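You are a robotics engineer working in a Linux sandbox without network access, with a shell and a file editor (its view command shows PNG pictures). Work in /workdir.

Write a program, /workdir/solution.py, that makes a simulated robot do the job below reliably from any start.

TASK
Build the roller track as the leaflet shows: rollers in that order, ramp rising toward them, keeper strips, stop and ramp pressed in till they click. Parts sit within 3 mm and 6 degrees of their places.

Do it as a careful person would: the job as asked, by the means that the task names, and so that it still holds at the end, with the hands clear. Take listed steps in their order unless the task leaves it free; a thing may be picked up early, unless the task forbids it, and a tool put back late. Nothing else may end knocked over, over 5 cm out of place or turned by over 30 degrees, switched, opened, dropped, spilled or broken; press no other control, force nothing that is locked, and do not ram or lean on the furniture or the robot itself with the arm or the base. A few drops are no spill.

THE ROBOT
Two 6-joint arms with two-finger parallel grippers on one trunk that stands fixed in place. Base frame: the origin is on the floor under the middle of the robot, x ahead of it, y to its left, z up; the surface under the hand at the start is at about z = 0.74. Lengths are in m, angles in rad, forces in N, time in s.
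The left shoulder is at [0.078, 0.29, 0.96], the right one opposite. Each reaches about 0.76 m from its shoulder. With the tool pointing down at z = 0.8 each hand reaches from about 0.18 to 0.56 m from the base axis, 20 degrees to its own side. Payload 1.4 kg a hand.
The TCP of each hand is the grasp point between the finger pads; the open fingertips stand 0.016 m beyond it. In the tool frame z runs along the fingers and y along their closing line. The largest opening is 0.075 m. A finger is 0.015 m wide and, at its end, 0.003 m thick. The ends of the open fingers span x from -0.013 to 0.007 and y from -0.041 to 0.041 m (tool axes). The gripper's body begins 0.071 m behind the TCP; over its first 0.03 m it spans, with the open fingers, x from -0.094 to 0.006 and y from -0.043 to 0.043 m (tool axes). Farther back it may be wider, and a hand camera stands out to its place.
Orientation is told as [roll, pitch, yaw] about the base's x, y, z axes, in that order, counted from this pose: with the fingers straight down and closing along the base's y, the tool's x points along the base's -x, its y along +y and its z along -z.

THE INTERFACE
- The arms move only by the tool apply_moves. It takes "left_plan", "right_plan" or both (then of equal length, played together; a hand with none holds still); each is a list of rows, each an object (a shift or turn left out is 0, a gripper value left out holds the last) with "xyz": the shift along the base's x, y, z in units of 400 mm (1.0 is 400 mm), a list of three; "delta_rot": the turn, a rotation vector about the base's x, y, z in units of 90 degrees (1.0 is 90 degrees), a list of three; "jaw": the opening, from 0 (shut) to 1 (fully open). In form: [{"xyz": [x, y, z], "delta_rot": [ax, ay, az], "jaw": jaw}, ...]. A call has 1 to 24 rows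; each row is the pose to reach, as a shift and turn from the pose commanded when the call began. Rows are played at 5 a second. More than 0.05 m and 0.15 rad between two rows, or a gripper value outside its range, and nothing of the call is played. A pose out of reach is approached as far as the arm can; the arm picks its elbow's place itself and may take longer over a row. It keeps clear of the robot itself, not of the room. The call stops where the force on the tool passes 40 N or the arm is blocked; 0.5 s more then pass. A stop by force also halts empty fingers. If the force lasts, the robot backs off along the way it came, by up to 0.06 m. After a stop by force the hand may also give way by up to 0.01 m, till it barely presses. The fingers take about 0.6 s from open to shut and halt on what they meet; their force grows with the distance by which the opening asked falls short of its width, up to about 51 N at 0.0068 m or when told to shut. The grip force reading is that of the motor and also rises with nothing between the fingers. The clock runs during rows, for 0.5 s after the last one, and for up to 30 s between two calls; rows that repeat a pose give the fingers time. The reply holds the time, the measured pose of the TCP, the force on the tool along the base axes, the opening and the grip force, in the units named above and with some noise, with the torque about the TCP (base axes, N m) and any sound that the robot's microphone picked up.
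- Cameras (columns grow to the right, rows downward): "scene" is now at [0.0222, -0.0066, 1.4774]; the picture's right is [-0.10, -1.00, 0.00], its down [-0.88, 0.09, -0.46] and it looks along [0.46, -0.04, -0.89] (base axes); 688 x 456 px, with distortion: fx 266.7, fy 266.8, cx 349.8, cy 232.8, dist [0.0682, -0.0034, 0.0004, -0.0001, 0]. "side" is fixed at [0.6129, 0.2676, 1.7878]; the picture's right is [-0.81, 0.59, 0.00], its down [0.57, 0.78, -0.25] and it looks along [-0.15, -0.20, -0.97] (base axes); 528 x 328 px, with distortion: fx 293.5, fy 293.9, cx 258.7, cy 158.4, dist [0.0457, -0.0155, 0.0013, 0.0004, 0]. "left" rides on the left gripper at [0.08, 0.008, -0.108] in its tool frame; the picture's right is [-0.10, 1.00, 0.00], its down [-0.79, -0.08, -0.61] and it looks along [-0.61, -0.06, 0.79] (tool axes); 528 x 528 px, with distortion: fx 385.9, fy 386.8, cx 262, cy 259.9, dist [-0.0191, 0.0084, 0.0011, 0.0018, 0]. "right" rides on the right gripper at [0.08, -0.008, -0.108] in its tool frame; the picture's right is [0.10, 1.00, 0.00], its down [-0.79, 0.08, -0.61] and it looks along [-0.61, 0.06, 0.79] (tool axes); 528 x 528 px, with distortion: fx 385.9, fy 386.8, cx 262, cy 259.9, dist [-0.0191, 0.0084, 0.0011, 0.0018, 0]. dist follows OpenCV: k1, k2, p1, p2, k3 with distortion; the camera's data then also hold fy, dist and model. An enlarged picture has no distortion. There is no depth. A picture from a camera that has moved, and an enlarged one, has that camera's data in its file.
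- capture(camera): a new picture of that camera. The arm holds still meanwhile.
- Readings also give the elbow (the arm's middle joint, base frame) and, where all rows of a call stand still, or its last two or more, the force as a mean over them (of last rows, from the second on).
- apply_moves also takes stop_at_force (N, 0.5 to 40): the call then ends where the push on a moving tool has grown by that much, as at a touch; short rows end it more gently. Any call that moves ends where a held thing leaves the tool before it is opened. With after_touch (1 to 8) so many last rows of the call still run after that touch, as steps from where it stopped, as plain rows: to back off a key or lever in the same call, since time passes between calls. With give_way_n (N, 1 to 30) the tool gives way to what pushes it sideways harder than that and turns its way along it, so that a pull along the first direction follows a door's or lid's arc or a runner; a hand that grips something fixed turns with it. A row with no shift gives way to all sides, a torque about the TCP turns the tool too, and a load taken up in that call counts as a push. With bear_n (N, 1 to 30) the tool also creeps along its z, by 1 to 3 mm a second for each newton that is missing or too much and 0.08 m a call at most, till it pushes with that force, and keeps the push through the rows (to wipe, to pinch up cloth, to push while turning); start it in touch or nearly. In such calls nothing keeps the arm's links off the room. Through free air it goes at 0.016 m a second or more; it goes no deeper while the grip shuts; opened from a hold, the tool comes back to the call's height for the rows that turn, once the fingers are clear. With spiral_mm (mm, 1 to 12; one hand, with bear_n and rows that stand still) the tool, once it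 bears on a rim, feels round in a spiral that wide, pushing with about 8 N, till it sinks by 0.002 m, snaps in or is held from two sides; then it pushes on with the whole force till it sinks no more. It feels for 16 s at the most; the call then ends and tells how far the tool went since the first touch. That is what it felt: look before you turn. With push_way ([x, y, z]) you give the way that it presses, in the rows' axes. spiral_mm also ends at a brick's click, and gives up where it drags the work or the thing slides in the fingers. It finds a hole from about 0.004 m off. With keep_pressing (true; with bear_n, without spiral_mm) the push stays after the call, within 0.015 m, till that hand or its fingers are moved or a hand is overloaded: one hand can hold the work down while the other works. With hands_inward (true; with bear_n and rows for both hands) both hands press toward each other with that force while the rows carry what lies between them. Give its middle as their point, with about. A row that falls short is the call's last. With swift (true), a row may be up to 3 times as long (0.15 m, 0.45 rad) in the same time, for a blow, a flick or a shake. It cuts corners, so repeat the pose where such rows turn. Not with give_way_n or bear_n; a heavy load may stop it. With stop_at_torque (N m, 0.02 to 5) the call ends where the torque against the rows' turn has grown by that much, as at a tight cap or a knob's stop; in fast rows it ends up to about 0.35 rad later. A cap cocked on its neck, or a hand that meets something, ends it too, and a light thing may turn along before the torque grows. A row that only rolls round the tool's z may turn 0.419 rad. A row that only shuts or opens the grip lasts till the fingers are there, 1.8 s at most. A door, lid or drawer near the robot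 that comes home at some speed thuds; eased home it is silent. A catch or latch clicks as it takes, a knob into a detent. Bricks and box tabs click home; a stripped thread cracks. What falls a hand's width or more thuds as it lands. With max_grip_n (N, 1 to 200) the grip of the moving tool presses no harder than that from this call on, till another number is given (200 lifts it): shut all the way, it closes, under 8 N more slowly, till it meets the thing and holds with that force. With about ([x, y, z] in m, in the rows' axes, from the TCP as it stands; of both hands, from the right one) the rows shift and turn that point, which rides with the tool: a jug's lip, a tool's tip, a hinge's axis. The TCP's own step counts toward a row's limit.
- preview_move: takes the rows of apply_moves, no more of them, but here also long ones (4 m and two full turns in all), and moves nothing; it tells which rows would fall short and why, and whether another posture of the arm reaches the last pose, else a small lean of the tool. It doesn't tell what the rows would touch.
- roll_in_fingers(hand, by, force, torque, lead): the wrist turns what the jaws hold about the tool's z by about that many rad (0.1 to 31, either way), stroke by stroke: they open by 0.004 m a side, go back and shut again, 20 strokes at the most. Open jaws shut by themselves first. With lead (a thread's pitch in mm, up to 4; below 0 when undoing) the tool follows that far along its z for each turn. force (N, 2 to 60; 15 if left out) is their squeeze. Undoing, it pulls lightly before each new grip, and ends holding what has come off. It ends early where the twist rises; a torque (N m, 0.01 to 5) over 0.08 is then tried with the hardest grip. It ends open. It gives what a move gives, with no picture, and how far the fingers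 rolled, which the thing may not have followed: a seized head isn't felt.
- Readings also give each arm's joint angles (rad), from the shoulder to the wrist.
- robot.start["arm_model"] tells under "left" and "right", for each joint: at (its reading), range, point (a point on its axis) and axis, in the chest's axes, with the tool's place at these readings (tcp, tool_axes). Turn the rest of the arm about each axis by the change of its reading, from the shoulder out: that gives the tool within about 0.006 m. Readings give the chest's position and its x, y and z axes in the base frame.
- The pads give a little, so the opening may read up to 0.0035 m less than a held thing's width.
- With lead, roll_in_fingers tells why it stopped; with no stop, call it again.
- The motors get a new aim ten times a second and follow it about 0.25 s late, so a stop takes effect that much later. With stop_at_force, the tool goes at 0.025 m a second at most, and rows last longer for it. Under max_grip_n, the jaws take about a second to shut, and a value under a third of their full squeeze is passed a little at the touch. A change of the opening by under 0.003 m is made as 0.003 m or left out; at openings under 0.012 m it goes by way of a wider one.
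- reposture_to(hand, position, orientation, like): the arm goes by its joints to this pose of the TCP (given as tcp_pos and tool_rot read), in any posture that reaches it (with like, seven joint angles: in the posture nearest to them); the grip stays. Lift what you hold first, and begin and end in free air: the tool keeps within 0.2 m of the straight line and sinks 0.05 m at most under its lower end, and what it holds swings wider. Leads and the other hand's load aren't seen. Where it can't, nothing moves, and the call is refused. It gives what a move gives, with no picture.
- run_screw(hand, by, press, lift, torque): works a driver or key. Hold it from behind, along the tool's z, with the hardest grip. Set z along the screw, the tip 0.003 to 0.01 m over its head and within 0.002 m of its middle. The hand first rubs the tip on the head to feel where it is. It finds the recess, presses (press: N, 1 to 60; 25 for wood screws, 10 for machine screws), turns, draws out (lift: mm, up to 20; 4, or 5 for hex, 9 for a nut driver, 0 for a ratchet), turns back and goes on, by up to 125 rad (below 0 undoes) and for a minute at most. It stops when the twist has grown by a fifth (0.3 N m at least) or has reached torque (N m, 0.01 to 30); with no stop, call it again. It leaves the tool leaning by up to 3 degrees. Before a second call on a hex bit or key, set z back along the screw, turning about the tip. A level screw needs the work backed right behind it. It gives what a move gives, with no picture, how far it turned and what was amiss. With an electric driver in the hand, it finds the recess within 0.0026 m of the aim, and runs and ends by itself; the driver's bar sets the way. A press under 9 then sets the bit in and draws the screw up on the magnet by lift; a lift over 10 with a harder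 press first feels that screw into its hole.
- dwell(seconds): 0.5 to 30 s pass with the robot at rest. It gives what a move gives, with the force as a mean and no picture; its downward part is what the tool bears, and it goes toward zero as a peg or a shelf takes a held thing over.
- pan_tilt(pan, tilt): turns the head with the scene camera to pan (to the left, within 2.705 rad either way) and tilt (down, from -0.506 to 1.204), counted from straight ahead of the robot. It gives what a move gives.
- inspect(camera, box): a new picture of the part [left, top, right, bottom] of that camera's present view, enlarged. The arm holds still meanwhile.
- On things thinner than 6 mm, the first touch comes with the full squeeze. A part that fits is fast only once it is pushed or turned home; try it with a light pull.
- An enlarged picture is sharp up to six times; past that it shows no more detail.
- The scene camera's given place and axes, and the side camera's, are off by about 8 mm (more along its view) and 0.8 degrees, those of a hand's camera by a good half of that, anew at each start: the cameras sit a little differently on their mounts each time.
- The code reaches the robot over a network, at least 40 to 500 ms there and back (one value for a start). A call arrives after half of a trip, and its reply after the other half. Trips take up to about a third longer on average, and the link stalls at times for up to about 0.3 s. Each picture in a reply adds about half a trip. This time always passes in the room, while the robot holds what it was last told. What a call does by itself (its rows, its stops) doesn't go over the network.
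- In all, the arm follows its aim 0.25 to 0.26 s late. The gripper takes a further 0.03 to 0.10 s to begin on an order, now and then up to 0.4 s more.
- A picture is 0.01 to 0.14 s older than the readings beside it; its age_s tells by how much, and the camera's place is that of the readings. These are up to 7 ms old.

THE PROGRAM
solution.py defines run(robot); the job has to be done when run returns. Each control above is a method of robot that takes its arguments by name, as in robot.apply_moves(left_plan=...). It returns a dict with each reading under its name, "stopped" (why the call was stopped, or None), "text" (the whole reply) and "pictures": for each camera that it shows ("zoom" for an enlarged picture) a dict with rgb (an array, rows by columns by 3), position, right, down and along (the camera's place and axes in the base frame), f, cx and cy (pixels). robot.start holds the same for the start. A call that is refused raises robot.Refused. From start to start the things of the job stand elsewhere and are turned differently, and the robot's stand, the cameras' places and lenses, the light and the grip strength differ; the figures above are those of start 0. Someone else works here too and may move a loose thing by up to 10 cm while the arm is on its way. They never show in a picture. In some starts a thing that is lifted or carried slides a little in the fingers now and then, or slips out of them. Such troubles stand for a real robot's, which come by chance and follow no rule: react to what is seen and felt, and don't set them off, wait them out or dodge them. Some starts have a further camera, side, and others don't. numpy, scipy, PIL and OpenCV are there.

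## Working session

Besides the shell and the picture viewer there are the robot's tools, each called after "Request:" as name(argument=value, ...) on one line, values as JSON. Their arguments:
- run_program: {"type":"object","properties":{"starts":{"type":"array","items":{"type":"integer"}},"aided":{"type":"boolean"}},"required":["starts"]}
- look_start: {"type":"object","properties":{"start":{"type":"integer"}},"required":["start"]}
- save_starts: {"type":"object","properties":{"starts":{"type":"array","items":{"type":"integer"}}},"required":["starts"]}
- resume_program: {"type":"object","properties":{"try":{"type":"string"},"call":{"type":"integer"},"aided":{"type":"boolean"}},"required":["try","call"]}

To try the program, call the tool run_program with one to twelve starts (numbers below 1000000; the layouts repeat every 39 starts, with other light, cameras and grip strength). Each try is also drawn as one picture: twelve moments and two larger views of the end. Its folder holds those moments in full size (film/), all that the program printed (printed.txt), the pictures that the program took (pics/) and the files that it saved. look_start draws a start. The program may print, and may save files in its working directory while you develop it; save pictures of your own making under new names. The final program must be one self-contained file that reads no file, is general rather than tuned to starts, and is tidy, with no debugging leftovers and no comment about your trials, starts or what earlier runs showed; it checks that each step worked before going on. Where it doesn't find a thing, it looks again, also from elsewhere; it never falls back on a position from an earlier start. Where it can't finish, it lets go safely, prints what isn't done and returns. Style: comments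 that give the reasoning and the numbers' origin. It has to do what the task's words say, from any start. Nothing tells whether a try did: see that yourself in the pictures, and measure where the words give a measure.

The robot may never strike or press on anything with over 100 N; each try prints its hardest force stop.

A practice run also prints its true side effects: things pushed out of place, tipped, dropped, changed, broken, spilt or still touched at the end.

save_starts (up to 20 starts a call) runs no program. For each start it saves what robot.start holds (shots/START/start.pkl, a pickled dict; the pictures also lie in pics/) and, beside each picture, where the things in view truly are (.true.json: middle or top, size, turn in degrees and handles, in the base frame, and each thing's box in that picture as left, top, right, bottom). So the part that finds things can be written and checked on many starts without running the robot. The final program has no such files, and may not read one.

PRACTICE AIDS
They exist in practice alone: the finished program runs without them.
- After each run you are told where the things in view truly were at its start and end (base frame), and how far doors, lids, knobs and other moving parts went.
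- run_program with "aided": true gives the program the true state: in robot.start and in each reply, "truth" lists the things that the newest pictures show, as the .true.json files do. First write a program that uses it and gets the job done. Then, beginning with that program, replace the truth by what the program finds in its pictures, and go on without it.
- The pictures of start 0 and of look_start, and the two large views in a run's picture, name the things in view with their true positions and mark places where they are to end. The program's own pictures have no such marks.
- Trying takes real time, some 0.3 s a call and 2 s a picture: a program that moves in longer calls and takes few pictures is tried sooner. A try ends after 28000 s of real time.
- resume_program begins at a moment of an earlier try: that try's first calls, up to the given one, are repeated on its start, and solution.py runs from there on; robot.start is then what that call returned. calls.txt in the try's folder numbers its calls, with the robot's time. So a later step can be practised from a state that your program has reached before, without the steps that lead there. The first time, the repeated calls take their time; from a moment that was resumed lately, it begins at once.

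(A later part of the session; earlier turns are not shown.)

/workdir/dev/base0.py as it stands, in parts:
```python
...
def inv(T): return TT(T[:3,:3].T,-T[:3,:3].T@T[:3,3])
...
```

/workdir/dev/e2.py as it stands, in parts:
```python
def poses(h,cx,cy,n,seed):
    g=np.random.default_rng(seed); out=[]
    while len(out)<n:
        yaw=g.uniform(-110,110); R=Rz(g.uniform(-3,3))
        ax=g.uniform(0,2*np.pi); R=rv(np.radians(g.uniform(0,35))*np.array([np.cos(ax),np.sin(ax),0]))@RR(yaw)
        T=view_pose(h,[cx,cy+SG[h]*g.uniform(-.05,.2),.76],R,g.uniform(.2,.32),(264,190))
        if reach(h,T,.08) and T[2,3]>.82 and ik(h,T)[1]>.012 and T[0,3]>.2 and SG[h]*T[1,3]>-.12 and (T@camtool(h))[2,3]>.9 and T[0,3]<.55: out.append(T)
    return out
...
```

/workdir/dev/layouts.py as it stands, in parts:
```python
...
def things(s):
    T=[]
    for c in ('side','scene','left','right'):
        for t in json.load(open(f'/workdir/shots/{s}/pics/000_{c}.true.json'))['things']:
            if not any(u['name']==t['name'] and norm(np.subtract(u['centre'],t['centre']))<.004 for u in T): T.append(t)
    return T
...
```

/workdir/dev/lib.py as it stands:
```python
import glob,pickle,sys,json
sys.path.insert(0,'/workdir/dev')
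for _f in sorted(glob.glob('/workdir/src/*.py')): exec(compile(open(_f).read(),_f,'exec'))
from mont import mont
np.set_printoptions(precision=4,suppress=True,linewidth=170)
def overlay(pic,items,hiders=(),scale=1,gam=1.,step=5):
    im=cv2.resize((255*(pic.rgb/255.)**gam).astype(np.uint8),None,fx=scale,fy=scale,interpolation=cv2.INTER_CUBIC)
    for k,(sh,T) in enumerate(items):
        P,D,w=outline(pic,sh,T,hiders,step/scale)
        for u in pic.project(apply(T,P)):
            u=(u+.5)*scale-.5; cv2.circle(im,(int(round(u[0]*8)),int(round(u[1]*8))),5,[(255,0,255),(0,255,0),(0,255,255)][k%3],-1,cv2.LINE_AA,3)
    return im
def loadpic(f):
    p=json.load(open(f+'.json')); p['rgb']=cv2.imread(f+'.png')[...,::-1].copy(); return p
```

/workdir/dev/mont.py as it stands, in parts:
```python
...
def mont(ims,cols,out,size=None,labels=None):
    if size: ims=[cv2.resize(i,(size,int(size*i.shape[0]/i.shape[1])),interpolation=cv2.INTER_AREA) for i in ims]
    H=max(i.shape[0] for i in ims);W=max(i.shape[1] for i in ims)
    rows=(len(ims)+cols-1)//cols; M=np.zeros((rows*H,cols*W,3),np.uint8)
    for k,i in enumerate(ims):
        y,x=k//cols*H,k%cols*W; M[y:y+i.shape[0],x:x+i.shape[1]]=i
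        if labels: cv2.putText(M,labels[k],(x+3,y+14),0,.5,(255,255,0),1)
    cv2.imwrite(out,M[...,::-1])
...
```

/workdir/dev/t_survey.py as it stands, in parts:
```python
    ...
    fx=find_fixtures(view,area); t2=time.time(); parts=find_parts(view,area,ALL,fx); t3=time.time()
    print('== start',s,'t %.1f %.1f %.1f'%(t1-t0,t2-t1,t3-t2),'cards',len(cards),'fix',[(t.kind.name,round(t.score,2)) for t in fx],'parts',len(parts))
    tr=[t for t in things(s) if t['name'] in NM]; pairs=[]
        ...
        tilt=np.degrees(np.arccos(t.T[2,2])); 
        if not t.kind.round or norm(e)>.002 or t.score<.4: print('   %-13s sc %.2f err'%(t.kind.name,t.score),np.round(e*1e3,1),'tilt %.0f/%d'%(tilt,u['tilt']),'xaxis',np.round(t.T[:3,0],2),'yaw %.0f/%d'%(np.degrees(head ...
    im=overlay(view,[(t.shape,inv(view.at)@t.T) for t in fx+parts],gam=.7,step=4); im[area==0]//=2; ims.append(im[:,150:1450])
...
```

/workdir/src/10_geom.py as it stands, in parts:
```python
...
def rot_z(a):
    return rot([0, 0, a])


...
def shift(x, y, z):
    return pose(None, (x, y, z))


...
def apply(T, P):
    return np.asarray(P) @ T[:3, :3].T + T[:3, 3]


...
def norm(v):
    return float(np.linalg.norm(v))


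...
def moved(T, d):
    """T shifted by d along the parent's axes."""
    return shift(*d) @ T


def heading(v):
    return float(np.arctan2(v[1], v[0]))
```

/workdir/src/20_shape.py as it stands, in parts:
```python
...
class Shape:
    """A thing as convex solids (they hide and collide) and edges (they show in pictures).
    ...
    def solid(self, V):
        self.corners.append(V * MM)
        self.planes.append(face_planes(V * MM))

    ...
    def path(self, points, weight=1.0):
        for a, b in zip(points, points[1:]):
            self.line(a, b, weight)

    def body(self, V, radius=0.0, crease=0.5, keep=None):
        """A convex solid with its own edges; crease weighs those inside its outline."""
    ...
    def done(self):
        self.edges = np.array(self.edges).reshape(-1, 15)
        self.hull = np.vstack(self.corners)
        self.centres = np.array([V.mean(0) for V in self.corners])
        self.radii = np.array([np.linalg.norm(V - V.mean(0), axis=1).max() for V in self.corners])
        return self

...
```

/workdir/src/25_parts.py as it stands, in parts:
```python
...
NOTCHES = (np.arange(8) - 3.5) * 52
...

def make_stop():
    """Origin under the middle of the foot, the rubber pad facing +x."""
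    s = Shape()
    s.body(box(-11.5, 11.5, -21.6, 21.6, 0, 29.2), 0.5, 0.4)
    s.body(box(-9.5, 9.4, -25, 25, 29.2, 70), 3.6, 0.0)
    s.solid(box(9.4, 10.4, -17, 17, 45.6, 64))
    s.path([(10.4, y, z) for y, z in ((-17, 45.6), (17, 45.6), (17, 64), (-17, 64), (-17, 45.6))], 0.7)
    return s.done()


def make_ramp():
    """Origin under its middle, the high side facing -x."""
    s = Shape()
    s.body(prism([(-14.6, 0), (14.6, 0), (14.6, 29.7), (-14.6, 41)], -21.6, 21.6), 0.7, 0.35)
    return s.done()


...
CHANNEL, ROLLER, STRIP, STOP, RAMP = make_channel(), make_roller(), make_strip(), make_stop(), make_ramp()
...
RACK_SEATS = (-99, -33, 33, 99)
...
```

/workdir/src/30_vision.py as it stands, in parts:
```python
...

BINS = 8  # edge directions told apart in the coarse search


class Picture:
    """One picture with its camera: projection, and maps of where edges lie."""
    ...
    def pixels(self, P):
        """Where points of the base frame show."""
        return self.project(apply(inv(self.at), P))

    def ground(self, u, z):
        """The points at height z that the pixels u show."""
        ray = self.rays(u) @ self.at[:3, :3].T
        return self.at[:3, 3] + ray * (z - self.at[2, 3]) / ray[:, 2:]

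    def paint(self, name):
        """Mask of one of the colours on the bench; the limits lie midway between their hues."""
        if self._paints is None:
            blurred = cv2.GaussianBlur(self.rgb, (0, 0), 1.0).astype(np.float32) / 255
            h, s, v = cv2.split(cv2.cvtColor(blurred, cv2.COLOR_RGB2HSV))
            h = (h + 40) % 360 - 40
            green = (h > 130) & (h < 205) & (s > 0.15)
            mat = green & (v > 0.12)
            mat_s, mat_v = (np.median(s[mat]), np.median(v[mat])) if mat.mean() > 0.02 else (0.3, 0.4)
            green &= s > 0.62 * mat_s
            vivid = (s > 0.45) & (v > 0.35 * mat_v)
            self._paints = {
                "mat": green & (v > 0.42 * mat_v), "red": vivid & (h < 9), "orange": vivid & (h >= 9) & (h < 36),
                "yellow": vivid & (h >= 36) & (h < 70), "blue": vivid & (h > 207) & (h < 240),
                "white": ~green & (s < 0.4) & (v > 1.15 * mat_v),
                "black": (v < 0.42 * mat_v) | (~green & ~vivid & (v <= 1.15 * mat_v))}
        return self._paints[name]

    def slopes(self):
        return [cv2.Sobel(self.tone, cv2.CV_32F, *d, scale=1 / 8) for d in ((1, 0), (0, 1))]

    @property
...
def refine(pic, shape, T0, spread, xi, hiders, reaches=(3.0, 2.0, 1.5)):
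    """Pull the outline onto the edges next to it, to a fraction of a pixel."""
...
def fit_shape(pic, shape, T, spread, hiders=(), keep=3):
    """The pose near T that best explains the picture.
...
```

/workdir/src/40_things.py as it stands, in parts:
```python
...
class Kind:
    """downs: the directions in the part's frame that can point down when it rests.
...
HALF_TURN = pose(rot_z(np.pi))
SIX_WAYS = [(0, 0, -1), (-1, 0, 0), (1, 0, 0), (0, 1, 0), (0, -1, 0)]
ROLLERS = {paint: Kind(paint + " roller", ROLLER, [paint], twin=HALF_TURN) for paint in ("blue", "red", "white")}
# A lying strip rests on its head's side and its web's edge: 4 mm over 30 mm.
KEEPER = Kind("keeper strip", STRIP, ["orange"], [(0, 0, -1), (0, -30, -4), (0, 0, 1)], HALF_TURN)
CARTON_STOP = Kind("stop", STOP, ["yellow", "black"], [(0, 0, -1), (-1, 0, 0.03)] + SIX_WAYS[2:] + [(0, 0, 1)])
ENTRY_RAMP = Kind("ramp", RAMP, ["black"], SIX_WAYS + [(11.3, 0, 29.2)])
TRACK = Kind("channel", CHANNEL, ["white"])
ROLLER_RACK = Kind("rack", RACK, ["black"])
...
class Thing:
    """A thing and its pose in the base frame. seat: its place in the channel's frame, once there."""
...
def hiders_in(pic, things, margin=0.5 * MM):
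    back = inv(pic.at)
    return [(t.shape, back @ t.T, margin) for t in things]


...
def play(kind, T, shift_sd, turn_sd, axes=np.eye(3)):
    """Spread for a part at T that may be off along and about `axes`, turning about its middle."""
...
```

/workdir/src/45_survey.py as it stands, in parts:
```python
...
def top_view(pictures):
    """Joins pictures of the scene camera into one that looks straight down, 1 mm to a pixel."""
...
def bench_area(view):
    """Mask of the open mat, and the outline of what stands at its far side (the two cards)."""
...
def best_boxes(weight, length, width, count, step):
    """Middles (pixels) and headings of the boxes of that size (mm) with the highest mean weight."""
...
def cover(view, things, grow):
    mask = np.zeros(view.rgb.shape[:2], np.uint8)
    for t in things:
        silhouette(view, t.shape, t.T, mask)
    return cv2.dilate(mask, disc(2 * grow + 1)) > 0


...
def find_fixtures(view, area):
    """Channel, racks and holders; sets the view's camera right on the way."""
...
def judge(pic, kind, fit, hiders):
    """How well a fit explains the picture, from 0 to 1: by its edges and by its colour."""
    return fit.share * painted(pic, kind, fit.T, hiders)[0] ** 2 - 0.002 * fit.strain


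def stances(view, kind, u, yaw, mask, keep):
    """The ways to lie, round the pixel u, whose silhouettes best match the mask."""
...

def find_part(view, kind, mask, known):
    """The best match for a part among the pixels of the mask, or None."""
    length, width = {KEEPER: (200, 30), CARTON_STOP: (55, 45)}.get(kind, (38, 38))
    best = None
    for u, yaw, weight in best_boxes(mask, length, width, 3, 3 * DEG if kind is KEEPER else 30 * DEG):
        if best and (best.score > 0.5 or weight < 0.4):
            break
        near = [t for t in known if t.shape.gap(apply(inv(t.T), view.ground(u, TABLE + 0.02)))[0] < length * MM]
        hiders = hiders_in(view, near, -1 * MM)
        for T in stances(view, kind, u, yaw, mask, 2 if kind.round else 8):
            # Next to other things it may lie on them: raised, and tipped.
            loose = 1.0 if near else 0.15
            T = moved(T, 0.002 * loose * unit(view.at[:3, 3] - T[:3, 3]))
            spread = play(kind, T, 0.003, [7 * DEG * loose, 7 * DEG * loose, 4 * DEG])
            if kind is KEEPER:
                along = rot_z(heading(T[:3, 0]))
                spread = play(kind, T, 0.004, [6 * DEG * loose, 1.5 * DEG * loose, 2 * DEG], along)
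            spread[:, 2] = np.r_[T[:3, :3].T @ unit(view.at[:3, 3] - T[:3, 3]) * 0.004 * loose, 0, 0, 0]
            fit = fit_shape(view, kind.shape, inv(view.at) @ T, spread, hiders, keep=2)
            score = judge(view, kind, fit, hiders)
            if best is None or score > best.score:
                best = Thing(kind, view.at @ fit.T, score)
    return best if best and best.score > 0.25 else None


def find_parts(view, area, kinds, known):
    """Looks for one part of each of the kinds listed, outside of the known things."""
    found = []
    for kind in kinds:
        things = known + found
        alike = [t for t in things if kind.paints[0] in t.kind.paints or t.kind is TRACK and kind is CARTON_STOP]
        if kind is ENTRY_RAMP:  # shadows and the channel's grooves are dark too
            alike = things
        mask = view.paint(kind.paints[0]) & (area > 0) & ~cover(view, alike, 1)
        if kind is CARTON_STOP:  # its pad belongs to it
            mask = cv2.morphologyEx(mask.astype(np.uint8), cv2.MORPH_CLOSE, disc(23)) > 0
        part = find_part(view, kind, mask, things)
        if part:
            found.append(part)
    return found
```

```bash
cd /workdir && python3 - <<'E'
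import re
s=open('src/30_vision.py').read()
a=s.index('    def paint(self, name):'); b=s.index('    def slopes(self):')
s=s[:a]+'''    def paint(self, name):
        """Mask of one of the colours on the bench; the limits lie midway between their hues."""
        if self._paints is None:
            rgb = cv2.GaussianBlur(self.rgb, (0, 0), 1.0).astype(np.float32)
            h, s, v = cv2.split(cv2.cvtColor(rgb, cv2.COLOR_RGB2HSV))
            mat = (h > 130) & (h < 210) & (s > 0.17) & (s < 0.6) & (v > 40)
            # The mat is the same in every light, so it serves to take out colour cast and exposure.
            gain = MAT_RGB / (np.median(rgb[mat], axis=0) if mat.mean() > 0.01 else 100 * MAT_RGB)
            blown = rgb.min(2) > 225
            h, s, v = cv2.split(cv2.cvtColor(rgb * gain.astype(np.float32), cv2.COLOR_RGB2HSV))
            h = (h + 40) % 360 - 40
            green = (h > 155) & (h < 208) & (s > 0.25) & ~blown
            vivid = (s > 0.4) & (v > 0.35)
            self._paints = {
                "mat": green & (v > 0.42), "red": vivid & (h < 8), "orange": vivid & (h >= 8) & (h < 36),
                "yellow": vivid & (h >= 36) & (h < 80), "blue": vivid & (h > 208) & (h < 245),
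                "white": ~green & (s < 0.33) & (v > 1.1),
                "black": (v < 0.42) | (~green & ~vivid & (v <= 1.1))}
        return self._paints[name]

'''+s[b:]
s=s.replace('BINS = 8  # edge directions told apart in the coarse search\n','BINS = 8  # edge directions told apart in the coarse search\nMAT_RGB = np.array([0.6, 0.94, 1.0])  # the mat\'s colour in a light that makes the white rollers grey\n')
open('src/30_vision.py','w').write(s)
E
cat > /tmp/t.py <<'E'
exec(open('/workdir/dev/layouts.py').read().split("if __name__")[0])
C={'mat':(0,120,110),'red':(255,0,0),'orange':(255,140,0),'yellow':(255,255,0),'blue':(0,0,255),'white':(255,255,255),'black':(40,40,40)}
def show(p):
    im=np.full(p.rgb.shape,(255,0,255),np.uint8)
    for k in ['black','white','mat','red','orange','yellow','blue']: im[p.paint(k)]=C[k]
    return im
ims=[]
for s in (1,7,11,29,32,36):
    L=pickle.load(open(f'runs/009_start{s}/log.pkl','rb'))
    view=top_view([Picture(l['pic'],'scene') for l in L[:7]])
    ims.append(show(view)[:,150:1450])
mont(ims,2,'/tmp/m.png',700)
E
python3 /tmp/t.py
```

```text
(no output)
```

View /tmp/m.png

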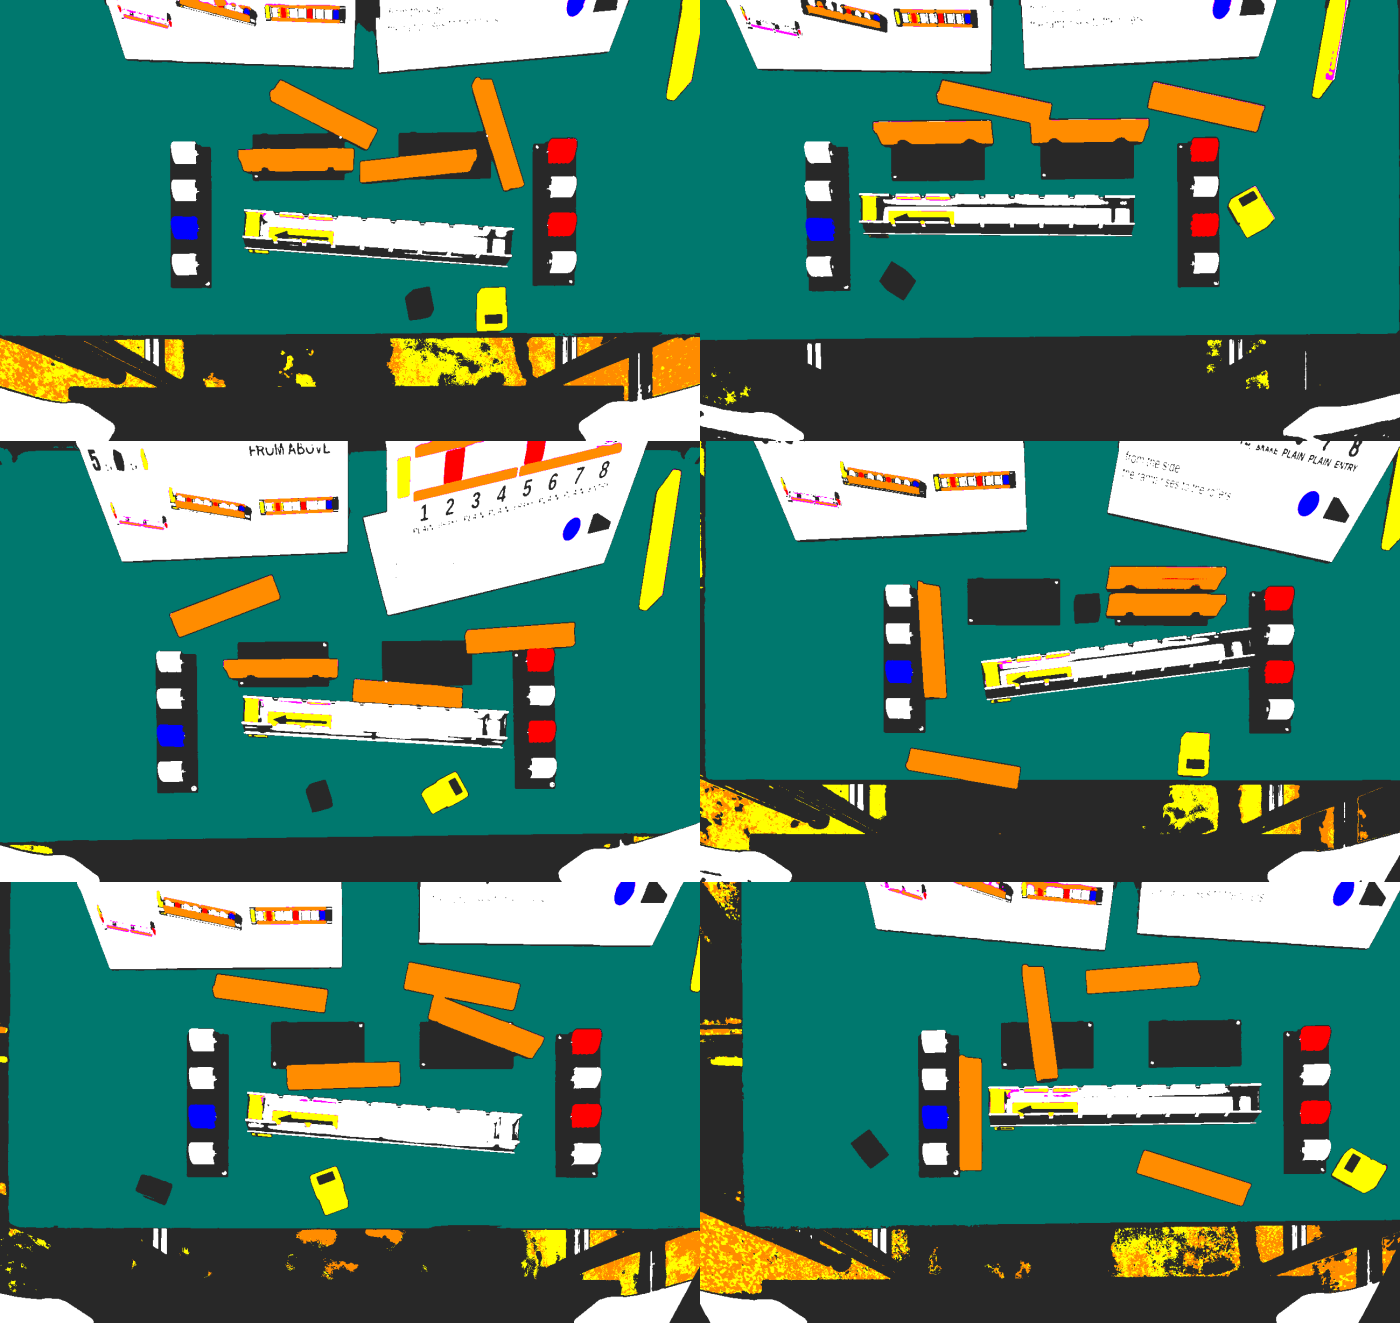

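```bash
cd /workdir && python3 - <<'E'
s=open('src/25_parts.py').read()
a=s.index('def make_stop():'); b=s.index('def make_ramp():')
s=s[:a]+'''def make_stop():
    """Origin under the middle of the foot; a rubber pad on each face."""
    s = Shape()
    s.body(box(-11.5, 11.5, -21.6, 21.6, 0, 29.2), 0.5, 0.4)
    s.body(box(-9.5, 9.5, -25, 25, 29.2, 70), 3.6, 0.0)
    s.solid(box(-10.4, 10.4, -17, 17, 45.6, 64))
    for x in (-10.4, 10.4):
        s.path([(x, y, z) for y, z in ((-17, 45.6), (17, 45.6), (17, 64), (-17, 64), (-17, 45.6))], 0.7)
    return s.done()


'''+s[b:]
open('src/25_parts.py','w').write(s)

s=open('src/40_things.py').read()
s=s.replace('''CARTON_STOP = Kind("stop", STOP, ["yellow", "black"], [(0, 0, -1), (-1, 0, 0.03)] + SIX_WAYS[2:] + [(0, 0, 1)])
ENTRY_RAMP = Kind("ramp", RAMP, ["black"], SIX_WAYS + [(11.3, 0, 29.2)])''','''CARTON_STOP = Kind("stop", STOP, ["yellow", "black"], [(0, 0, -1), (1, 0, 0.03), (0, 1, -0.1), (0, 0, 1)], HALF_TURN)
ENTRY_RAMP = Kind("ramp", RAMP, ["black"], [(0, 0, -1), (-1, 0, 0), (1, 0, 0), (0, 1, 0), (0, -1, 0), (11.3, 0, 29.2)])''')
s=s.replace('SIX_WAYS = [(0, 0, -1), (-1, 0, 0), (1, 0, 0), (0, 1, 0), (0, -1, 0)]\n','')
s+='''

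def cradles(things):
    """The poses in which racks and channel can hold a roller."""
    seats = {ROLLER_RACK: [(x, 0, 23) for x in RACK_SEATS], TRACK: [(x, 0, 25) for x in NOTCHES]}
    return [t.T @ shift(*np.multiply(p, MM)) for t in things for p in seats.get(t.kind, ())]


def grounded(kind, T, eye, others):
    """One picture tells little of distance: slide the part along the line of sight to the
    lowest place where it lies on the mat or on the other things."""
    middle = apply(T, kind.middle)
    ray = (eye - middle) / (eye - middle)[2]
    if kind.round:
        for seat in cradles(others):
            if norm(middle + ray * (seat[2, 3] - middle[2]) - seat[:3, 3]) < 0.006:
                return seat
    P = apply(T, kind.skin)
    lifts = TABLE - P[:, 2].min() + np.arange(0, 0.045, 0.001)
    P = P[::2] + lifts[:, None, None] * ray
    depth = np.zeros(len(lifts))
    for t in others:
        Q = apply(inv(t.T), P)
        near = np.all((Q > t.shape.hull.min(0)) & (Q < t.shape.hull.max(0)), axis=2)
        gaps = np.zeros(near.shape)
        gaps[near] = t.shape.gap(Q[near])
        depth = np.maximum(depth, -gaps.min(1))
    # An overlap of 1 mm is within the error of the poses.
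    return moved(T, ray * lifts[np.argmin(lifts + 15 * np.maximum(depth - MM, 0) + 2 * depth)])
'''
open('src/40_things.py','w').write(s)

s=open('src/45_survey.py').read()
a=s.index('def find_part(view'); b=s.index('def find_parts(')
s=s[:a]+'''def find_part(view, kind, mask, known):
    """The best match for a part among the pixels of the mask, or None."""
    length, width = {KEEPER: (200, 30), CARTON_STOP: (55, 45)}.get(kind, (38, 38))
    eye, best = view.at[:3, 3], None
    for u, yaw, weight in best_boxes(mask, length, width, 3, 3 * DEG if kind is KEEPER else 30 * DEG):
        if best and (best.score > 0.5 or weight < 0.4):
            break
        near = [t for t in known if t.shape.gap(apply(inv(t.T), view.ground(u, TABLE + 0.02)))[0] < length * MM]
        hiders = hiders_in(view, near, -1 * MM)
        for T in stances(view, kind, u, yaw, mask, 2 if kind.round else 8):
            for loose in (0.1, 1.0)[:1 + bool(near)]:  # next to other things it may lie on them, tipped
                turns = np.array([6, 1.5, 0] if kind is KEEPER else [7, 7, 0]) * loose + [0, 0, 3]
                spread = play(kind, T, [0.004, 0.004, 0], turns * DEG, rot_z(heading(T[:3, 0])))
                fit = fit_shape(view, kind.shape, inv(view.at) @ T, spread, hiders, keep=2)
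                lain = grounded(kind, view.at @ fit.T, eye, near)
                fit = refine(view, kind.shape, inv(view.at) @ lain, spread / 5, np.zeros(6), hiders)
                # In doubt, the plain way to lie is the likelier one.
                score = judge(view, kind, fit, hiders) - 0.03 * loose - 0.1 * (lain[2, 2] < -0.5)
                if best is None or score > best.score:
                    best = Thing(kind, lain if kind.round else view.at @ fit.T, score)
    return best if best and best.score > 0.2 else None


'''+s[b:]
s=s.replace('''        mask = view.paint(kind.paints[0]) & (area > 0) & ~cover(view, alike, 1)
''','''        mask = view.paint(kind.paints[0]) & ~cover(view, alike, 1)
        mask &= (area if kind is not KEEPER else cv2.dilate(area, np.ones((21, 1)), iterations=3)) > 0
''')
open('src/45_survey.py','w').write(s)
s=open('dev/t_survey.py').read()
s=s.replace("if not t.kind.round or norm(e)>.002 or t.score<.4:","if norm(e)>.0022 or t.score<.4 or (not t.kind.round and abs(tilt-u['tilt'])>3):").replace("round(t.score,2)) for t in fx]","round(float(t.score),2)) for t in fx]").replace("[(t.kind.name,round(float","[(round(float")
open('dev/t_survey.py','w').write(s)
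E
python3 dev/t_survey.py 1 3 7 11 21 > /tmp/a.txt & python3 dev/t_survey.py 28 29 32 36 37; wait; cat /tmp/a.txt
```

```text
== start 28 t 0.4 2.0 3.8 cards 3 fix [0.67, 0.68, 0.65, 0.68, 0.5] parts 14
   keeper strip  sc 0.58 err [-1.3 -1.7  3.5] tilt 81/73 xaxis [0.57 0.83 0.  ] yaw 56/-121
   keeper strip  sc 0.82 err [-3.1 -0.9  4.3] tilt 87/82 xaxis [-0.01  1.   -0.03] yaw 91/91
   keeper strip  sc 0.75 err [-0.2  2.9  3. ] tilt 82/82 xaxis [-0.15  0.99  0.02] yaw 99/98
   keeper strip  sc 0.74 err [ 1.8  1.1 -0.8] tilt 0/0 xaxis [0. 1. 0.] yaw 90/-90
   blue roller   sc 0.76 err [-1.8  1.8  2.3] tilt 1/11 xaxis [ 1.   -0.01 -0.  ] yaw -0/0
   red roller    sc 0.63 err [ 0.3 -3.3  0. ] tilt 0/11 xaxis [ 1. -0. -0.] yaw 0/0
   red roller    sc 0.74 err [-0.7 -3.7  0. ] tilt 0/11 xaxis [ 1. -0. -0.] yaw 0/0
   white roller  sc 0.53 err [ 0.3 -3.9  0. ] tilt 0/11 xaxis [ 1. -0. -0.] yaw 0/0
   white roller  sc 0.47 err [ 0.3 -3.5  0. ] tilt 0/11 xaxis [ 1. -0. -0.] yaw 0/0
   white roller  sc 0.48 err [-0.1  4.6 -3.7] tilt 1/11 xaxis [-1.   -0.01 -0.  ] yaw -179/0
   white roller  sc 0.41 err [ 3.4  6.2 -3.8] tilt 1/11 xaxis [-1.    0.03 -0.  ] yaw -181/0
   white roller  sc 0.40 err [ 2.5  5.6 -3.8] tilt 1/11 xaxis [-1.    0.01 -0.  ] yaw -180/0
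   stop          sc 0.78 err [ 0.4 -3.5  0.4] tilt 92/92 xaxis [-0.    0.04 -1.  ] yaw -83/-83
== start 29 t 0.3 1.8 3.8 cards 2 fix [0.67, 0.64, 0.57, 0.61, 0.63] parts 14
   keeper strip  sc 0.81 err [1.8 3.1 0.3] tilt 75/74 xaxis [-1.   -0.07 -0.  ] yaw -176/-176
   keeper strip  sc 0.89 err [-1.9  3.1  0.3] tilt 83/82 xaxis [-0.17 -0.99 -0.  ] yaw -100/-100
   keeper strip  sc 0.67 err [ 3.6 -1.  -0.6] tilt 1/0 xaxis [ 0. -1.  0.] yaw -90/-90
   blue roller   sc 0.65 err [-0.7  3.9  0. ] tilt 0/11 xaxis [1.   0.01 0.  ] yaw 0/0
   red roller    sc 0.63 err [-2.1 -2.6  0. ] tilt 0/11 xaxis [ 1. -0.  0.] yaw -0/0
   red roller    sc 0.26 err [  4.7 -16.7  -2.7] tilt 1/11 xaxis [-1.    0.07  0.  ] yaw -184/0
   white roller  sc 0.49 err [-0.7  4.   0. ] tilt 0/11 xaxis [1.   0.01 0.  ] yaw 0/0
   white roller  sc 0.48 err [-1.7  3.7  0. ] tilt 0/11 xaxis [1.   0.01 0.  ] yaw 0/0
   white roller  sc 0.42 err [-1.1 -3.1  0. ] tilt 0/11 xaxis [ 1. -0.  0.] yaw -0/0
   white roller  sc 0.42 err [-1.1 -2.2  0. ] tilt 0/11 xaxis [ 1. -0.  0.] yaw -0/0
   white roller  sc 0.21 err [-1.7  4.1  0. ] tilt 0/11 xaxis [1.   0.01 0.  ] yaw 0/0
== start 32 t 0.3 1.8 3.6 cards 2 fix [0.65, 0.65, 0.65, 0.67, 0.51] parts 14
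   keeper strip  sc 0.73 err [-0.4 -0.6  6.6] tilt 82/82 xaxis [ 0.25  0.97 -0.06] yaw 75/79
   keeper strip  sc 0.82 err [ 3.4 -2.5  0.1] tilt 1/0 xaxis [-0.37 -0.93  0.  ] yaw -112/69
   keeper strip  sc 0.79 err [-2.4  0.6  5.4] tilt 91/90 xaxis [ 0.   -1.    0.05] yaw -90/-88
   keeper strip  sc 0.88 err [2.2 0.4 2.8] tilt 83/82 xaxis [-0.12 -0.99 -0.02] yaw -97/-98
   blue roller   sc 0.83 err [0.3 2.5 0. ] tilt 0/11 xaxis [ 1.  0. -0.] yaw -0/0
   red roller    sc 0.74 err [-2.4 -4.4  0. ] tilt 0/11 xaxis [ 1.   -0.01  0.  ] yaw -1/0
   red roller    sc 0.41 err [ 4.6  0.5 -1.9] tilt 0/11 xaxis [-1.    0.01  0.  ] yaw -181/0
   white roller  sc 0.65 err [-0.7  2.6  0. ] tilt 0/11 xaxis [ 1.  0. -0.] yaw -0/0
   white roller  sc 0.50 err [0.3 2.4 0. ] tilt 0/11 xaxis [ 1.  0. -0.] yaw -0/0
   white roller  sc 0.52 err [-1.4 -3.7  0. ] tilt 0/11 xaxis [ 1.   -0.01  0.  ] yaw -1/0
   white roller  sc 0.48 err [-1.4 -5.2  0. ] tilt 0/11 xaxis [ 1.   -0.01  0.  ] yaw -1/0
   white roller  sc 0.31 err [-0.7  2.3  0. ] tilt 0/11 xaxis [ 1.  0. -0.] yaw -0/0
   ramp          sc 0.73 err [-0.5  2.5 -0.3] tilt 90/90 xaxis [-0.  0.  1.] yaw -201/159
== start 36 t 0.3 1.8 3.7 cards 2 fix [0.59, 0.65, 0.6, 0.86, 0.72] parts 13
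   keeper strip  sc 0.88 err [1.2 2.8 1.2] tilt 82/82 xaxis [-1.   -0.01 -0.01] yaw -180/180
   keeper strip  sc 0.85 err [5.1 1.9 1.4] tilt 84/82 xaxis [-0.99 -0.13 -0.01] yaw -173/-173
   keeper strip  sc 0.79 err [2.  0.7 5.9] tilt 84/82 xaxis [ 0.03 -1.    0.05] yaw -89/-86
   blue roller   sc 0.81 err [-1.2  3.5  0. ] tilt 0/11 xaxis [1.   0.01 0.  ] yaw 0/0
   red roller    sc 0.69 err [-1.2 -4.1  0. ] tilt 0/11 xaxis [ 1. -0. -0.] yaw -1/0
   red roller    sc 0.31 err [-0.2 -5.5  0. ] tilt 0/11 xaxis [ 1. -0. -0.] yaw -1/0
   white roller  sc 0.69 err [-2.2  3.3  0. ] tilt 0/11 xaxis [1.   0.01 0.  ] yaw 0/0
   white roller  sc 0.47 err [-1.2  3.7  0. ] tilt 0/11 xaxis [1.   0.01 0.  ] yaw 0/0
   white roller  sc 0.46 err [-0.2 -3.3  0. ] tilt 0/11 xaxis [ 1. -0. -0.] yaw -1/0
   white roller  sc 0.21 err [-0.2 -4.8  0. ] tilt 0/11 xaxis [ 1. -0. -0.] yaw -1/0
   stop          sc 0.87 err [-0.4 -3.3  0.7] tilt 92/92 xaxis [-0.03 -0.03 -1.  ] yaw 58/59
   ramp          sc 0.91 err [-1.3  3.3  0.1] tilt 89/90 xaxis [0.02 0.01 1.  ] yaw 36/36
== start 37 t 0.3 1.7 3.3 cards 0 fix [0.69, 0.67, 0.87, 0.74] parts 14
   unmatched rack [ 0.3659 -0.3375  0.753 ] 0.69
   unmatched white roller [0.8695 0.2348 0.758 ] 0.23
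   unmatched white roller [0.8808 0.1808 0.7584] 0.47
   unmatched white roller [0.8748 0.5191 0.758 ] 0.34
   unmatched white roller [0.8812 0.3929 0.758 ] 0.32
   unmatched white roller [ 0.8643 -0.0345  0.758 ] 0.24
   keeper strip  sc 0.85 err [-0.5 -2.   6.2] tilt 73/74 xaxis [1.   0.01 0.05] yaw 1/0
   keeper strip  sc 0.81 err [-2.8  1.2  0.5] tilt 84/82 xaxis [-0.35 -0.94 -0.  ] yaw -111/-111
   keeper strip  sc 0.65 err [2.4 5.2 6.6] tilt 96/90 xaxis [0.07 1.   0.03] yaw 86/85
   keeper strip  sc 0.76 err [5.  0.5 0.2] tilt 1/0 xaxis [-0. -1.  0.] yaw -90/-90
   blue roller   sc 0.86 err [-0.4  7.2 -0.1] tilt 3/11 xaxis [-1. -0. -0.] yaw -180/0
   red roller    sc 0.78 err [-2.6 -4.6  0. ] tilt 0/11 xaxis [ 1.   -0.01  0.  ] yaw -0/0
   red roller    sc 0.26 err [-1.6 -5.5  0. ] tilt 0/11 xaxis [ 1.   -0.01  0.  ] yaw -0/0
   stop          sc 0.82 err [ 2.6 -6.4  1.7] tilt 95/92 xaxis [ 0.07 -0.04 -1.  ] yaw -214/146
   ramp          sc 0.84 err [-2.   4.5  0.4] tilt 88/90 xaxis [0.01 0.03 1.  ] yaw 49/51
== start 1 t 0.4 2.0 3.8 cards 2 fix [0.62, 0.69, 0.68, 0.63, 0.69] parts 14
   keeper strip  sc 0.88 err [0.5 0.1 2.4] tilt 4/0 xaxis [-0.06  1.   -0.06] yaw 93/-85
   keeper strip  sc 0.90 err [ 2.  -2.1  4.3] tilt 75/74 xaxis [-0.95 -0.3  -0.03] yaw -163/-163
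   keeper strip  sc 0.88 err [ 7.4  0.8 -2.4] tilt 84/82 xaxis [-0.46 -0.89 -0.  ] yaw -118/-119
   keeper strip  sc 0.85 err [1.9 1.2 0.1] tilt 1/0 xaxis [-0.01  1.    0.  ] yaw 90/-90
   blue roller   sc 0.75 err [-1.   3.2  0. ] tilt 0/11 xaxis [1.   0.01 0.  ] yaw 0/0
   red roller    sc 0.77 err [-1.3 -3.6  0. ] tilt 0/11 xaxis [ 1. -0.  0.] yaw -1/0
   red roller    sc 0.22 err [-0.3 -4.9  0. ] tilt 0/11 xaxis [ 1. -0.  0.] yaw -1/0
   white roller  sc 0.59 err [-0.3 -3.   0. ] tilt 0/11 xaxis [ 1. -0.  0.] yaw -1/0
   white roller  sc 0.61 err [-2.   3.1  0. ] tilt 0/11 xaxis [1.   0.01 0.  ] yaw 0/0
   white roller  sc 0.50 err [-1.   3.4  0. ] tilt 0/11 xaxis [1.   0.01 0.  ] yaw 0/0
   white roller  sc 0.25 err [-2.   3.6  0. ] tilt 0/11 xaxis [1.   0.01 0.  ] yaw 0/0
   white roller  sc 0.20 err [-0.3 -4.3  0. ] tilt 0/11 xaxis [ 1. -0.  0.] yaw -1/0
   ramp          sc 0.88 err [-1.7  1.5  0.5] tilt 92/90 xaxis [-0.01  0.04  1.  ] yaw -80/-79
== start 3 t 0.3 1.8 3.8 cards 2 fix [0.64, 0.69, 0.65, 0.81, 0.56] parts 13
   keeper strip  sc 0.68 err [-0.4  2.1  6.5] tilt 81/82 xaxis [-0.31  0.95  0.05] yaw 108/106
   keeper strip  sc 0.87 err [ 3.5 -1.   0.9] tilt 84/82 xaxis [ 0.26 -0.96  0.  ] yaw -74/-74
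   keeper strip  sc 0.88 err [ 1.9 -1.3  0.2] tilt 1/0 xaxis [-0.02 -1.    0.  ] yaw -90/-90
   keeper strip  sc 0.66 err [-2.3 -1.3  4.4] tilt 92/82 xaxis [1.  0.1 0. ] yaw 6/-174
   blue roller   sc 0.70 err [-2.7  3.5  0. ] tilt 0/11 xaxis [ 1. -0. -0.] yaw 1/0
   red roller    sc 0.63 err [-1.  -2.9  0. ] tilt 0/11 xaxis [ 1.   -0.01  0.  ] yaw -0/0
   red roller    sc 0.80 err [-2.  -2.8  0. ] tilt 0/11 xaxis [ 1.   -0.01  0.  ] yaw -0/0
   white roller  sc 0.57 err [-1.  -2.7  0. ] tilt 0/11 xaxis [ 1.   -0.01  0.  ] yaw -0/0
   white roller  sc 0.50 err [-3.7  2.9  0. ] tilt 0/11 xaxis [ 1. -0. -0.] yaw 1/0
   white roller  sc 0.46 err [-1.  -2.8  0. ] tilt 0/11 xaxis [ 1.   -0.01  0.  ] yaw -0/0
   white roller  sc 0.43 err [ 5.8  6.9 -2.8] tilt 1/11 xaxis [-1. -0. -0.] yaw -179/0
   ramp          sc 0.80 err [4.1 1.4 0.1] tilt 90/90 xaxis [-0.01 -0.02  1.  ] yaw -34/-35
== start 7 t 0.3 1.8 4.0 cards 2 fix [0.56, 0.66, 0.69, 0.74, 0.76] parts 12
   keeper strip  sc 0.70 err [0.9 1.1 4.8] tilt 84/82 xaxis [-0.18 -0.98 -0.04] yaw -101/-103
   keeper strip  sc 0.66 err [-0.2 -1.4  5.1] tilt 82/82 xaxis [ 0.26  0.96 -0.04] yaw 74/77
   keeper strip  sc 0.65 err [ 4.4  2.2 -0.9] tilt 1/0 xaxis [ 0.01 -1.   -0.  ] yaw -90/-90
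   keeper strip  sc 0.70 err [ 5.8  0.4 -3. ] tilt 1/0 xaxis [ 0.01 -1.    0.  ] yaw -90/-90
   blue roller   sc 0.52 err [-2.4  5.8  0. ] tilt 0/11 xaxis [1.   0.01 0.  ] yaw 0/0
   red roller    sc 0.58 err [-2.  -3.2  0. ] tilt 0/11 xaxis [ 1.    0.01 -0.  ] yaw -0/0
   red roller    sc 0.22 err [-1.  -3.6  0. ] tilt 0/11 xaxis [ 1.    0.01 -0.  ] yaw -0/0
   white roller  sc 0.36 err [-1. -3.  0.] tilt 0/11 xaxis [ 1.    0.01 -0.  ] yaw -0/0
   white roller  sc 0.33 err [-1.  -3.4  0. ] tilt 0/11 xaxis [ 1.    0.01 -0.  ] yaw -0/0
   white roller  sc 0.32 err [-3.4  5.4  0. ] tilt 0/11 xaxis [1.   0.01 0.  ] yaw 0/0
   stop          sc 0.80 err [ 0.3 -3.4  0.7] tilt 90/92 xaxis [-0.01  0.   -1.  ] yaw 30/29
   ramp          sc 0.89 err [-1.4  2.7  0.4] tilt 88/90 xaxis [0.02 0.02 1.  ] yaw 57/57
== start 11 t 0.3 1.8 3.7 cards 3 fix [0.65, 0.71, 0.63, 0.59, 0.61] parts 14
   keeper strip  sc 0.76 err [-0.8  0.4  6.8] tilt 82/82 xaxis [-0.33  0.94 -0.06] yaw 108/111
   keeper strip  sc 0.64 err [ 1.6 -2.4  3. ] tilt 89/90 xaxis [-0.07  1.   -0.01] yaw 93/94
   keeper strip  sc 0.61 err [-10.8   1.6  12.2] tilt 12/90 xaxis [-0.08 -1.   -0.  ] yaw -95/-95
   blue roller   sc 0.84 err [0.7 2.6 0. ] tilt 0/11 xaxis [ 1.    0.02 -0.  ] yaw 0/0
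   red roller    sc 0.77 err [ 5.8 -6.3 -3.8] tilt 1/11 xaxis [ 1. -0.  0.] yaw -1/0
   red roller    sc 0.88 err [-0.1 -2.1  2.4] tilt 1/11 xaxis [-1.    0.01  0.  ] yaw -181/0
   white roller  sc 0.65 err [-0.3  2.5  0. ] tilt 0/11 xaxis [ 1.    0.02 -0.  ] yaw 0/0
   white roller  sc 0.60 err [-0.8 -1.5  2.4] tilt 1/11 xaxis [-1.    0.01  0.  ] yaw -181/0
   white roller  sc 0.51 err [ 0.1 -2.2  3.3] tilt 1/11 xaxis [-1.    0.03  0.  ] yaw -183/0
   white roller  sc 0.44 err [0.7 2.7 0. ] tilt 0/11 xaxis [ 1.    0.02 -0.  ] yaw 0/0
   white roller  sc 0.42 err [-0.3  2.8  0. ] tilt 0/11 xaxis [ 1.    0.02 -0.  ] yaw 0/0
== start 21 t 0.3 1.8 3.7 cards 4 fix [0.63, 0.69, 0.66, 0.76, 0.61] parts 14
   keeper strip  sc 0.62 err [1.1 0.4 3.3] tilt 88/90 xaxis [-0.4   0.92 -0.03] yaw 114/115
   keeper strip  sc 0.80 err [-0.6  1.5  3.7] tilt 84/82 xaxis [ 0.01 -1.   -0.03] yaw -89/90
   keeper strip  sc 0.75 err [4.4 0.6 0.5] tilt 81/82 xaxis [-0.09  1.    0.  ] yaw 95/95
   keeper strip  sc 0.82 err [-1.8  0.9  0.9] tilt 84/82 xaxis [-0.06 -1.    0.01] yaw -93/-93
   blue roller   sc 0.85 err [-1.   3.6  0. ] tilt 0/11 xaxis [ 1.  0. -0.] yaw 0/0
   red roller    sc 0.82 err [-2.2 -2.5  0. ] tilt 0/11 xaxis [ 1.   -0.01  0.  ] yaw -0/0
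   red roller    sc 0.30 err [  5.6 -17.8  -3.9] tilt 1/11 xaxis [ 1.    0.03 -0.  ] yaw 2/0
   white roller  sc 0.70 err [-2.   3.4  0. ] tilt 0/11 xaxis [ 1.  0. -0.] yaw 0/0
   white roller  sc 0.45 err [-1.   3.9  0. ] tilt 0/11 xaxis [ 1.  0. -0.] yaw 0/0
   white roller  sc 0.54 err [-1.2 -1.9  0. ] tilt 0/11 xaxis [ 1.   -0.01  0.  ] yaw -0/0
   white roller  sc 0.41 err [-1.2 -3.   0. ] tilt 0/11 xaxis [ 1.   -0.01  0.  ] yaw -0/0
   white roller  sc 0.40 err [-2.   4.1  0. ] tilt 0/11 xaxis [ 1.  0. -0.] yaw 0/0
   ramp          sc 0.84 err [3.  3.3 0.9] tilt 88/90 xaxis [-0.03  0.03  1.  ] yaw 83/84
```

```bash
cd /workdir && cat > /tmp/t.py <<'E'
exec(open('/workdir/dev/layouts.py').read().split("if __name__")[0])
_lc=level_camera
def level_camera(view,fits):
    at=_lc(view,fits)
    print('  dz cam %.1f'%((at[2,3]-view.at[2,3])*1e3),' | '.join('z%.1f(%.1f) rx%.1f ry%.1f'%(((at@f.T)[2,3]-TABLE)*1e3,np.sqrt(np.linalg.inv(f.info+np.eye(6))[2,2])*1e3,*((at@f.T)[2,1::-1]/DEG)) for f in fits))
    return at
for s in (1,3,7,21,29,36):
    L=pickle.load(open(f'runs/009_start{s}/log.pkl','rb'))
    view=top_view([Picture(l['pic'],'scene') for l in L[:7]]); area,cards=bench_area(view)
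    fx=find_fixtures(view,area)
    print(s,'rack sep %.1f holder sep %.1f'%(norm(fx[1].T[:3,3]-fx[2].T[:3,3])*1e3,norm(fx[3].T[:3,3]-fx[4].T[:3,3])*1e3))
ims=[]
for t in fx[1:4]:
    im=overlay(view,[(t.shape,inv(view.at)@t.T)],scale=3,gam=.5,step=8); u=(view.pixels(t.middle)*3).astype(int)
    ims.append(im[u[1]-430:u[1]+430,u[0]-280:u[0]+280])
mont(ims,3,'/tmp/m.png')
E
python3 /tmp/t.py
```

```text
  dz cam 0.7 z5.8(0.4) rx1.0 ry0.3 | z2.0(1.5) rx1.0 ry0.8 | z-6.2(1.6) rx-0.7 ry1.4 | z-7.5(1.1) rx-0.2 ry-0.0 | z-5.4(1.0) rx-0.5 ry-0.1
1 rack sep 677.3 holder sep 273.1
  dz cam 6.4 z5.7(0.5) rx0.9 ry-0.6 | z0.7(1.6) rx-1.0 ry1.8 | z-7.2(1.6) rx0.8 ry1.1 | z-4.8(1.0) rx0.7 ry-0.3 | z-8.5(1.1) rx0.3 ry-0.3
3 rack sep 676.7 holder sep 273.0
  dz cam -6.5 z9.0(0.4) rx0.7 ry-0.1 | z-8.6(1.6) rx0.9 ry-0.5 | z-1.1(1.5) rx-0.4 ry-0.7 | z-4.0(0.9) rx-0.3 ry0.8 | z-2.4(1.2) rx0.2 ry0.6
7 rack sep 679.3 holder sep 273.5
  dz cam 2.3 z5.9(0.5) rx1.2 ry0.1 | z1.3(1.5) rx1.0 ry1.0 | z-6.3(1.6) rx-0.7 ry1.5 | z-6.5(1.1) rx-0.8 ry-0.0 | z-6.1(0.9) rx-0.3 ry-0.5
21 rack sep 676.5 holder sep 272.3
  dz cam -7.9 z5.9(0.6) rx0.6 ry0.3 | z-8.6(1.7) rx-0.9 ry0.7 | z9.2(1.5) rx-0.2 ry0.4 | z-8.0(0.8) rx-0.2 ry-0.5 | z-8.7(1.5) rx-0.5 ry1.1
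29 rack sep 676.8 holder sep 272.3
  dz cam -4.8 z7.3(0.5) rx1.1 ry0.2 | z-8.7(1.7) rx-0.6 ry0.9 | z0.8(1.7) rx1.4 ry0.1 | z-5.9(1.1) rx-0.7 ry0.1 | z-5.5(0.8) rx-0.3 ry0.0
36 rack sep 678.0 holder sep 273.5
```

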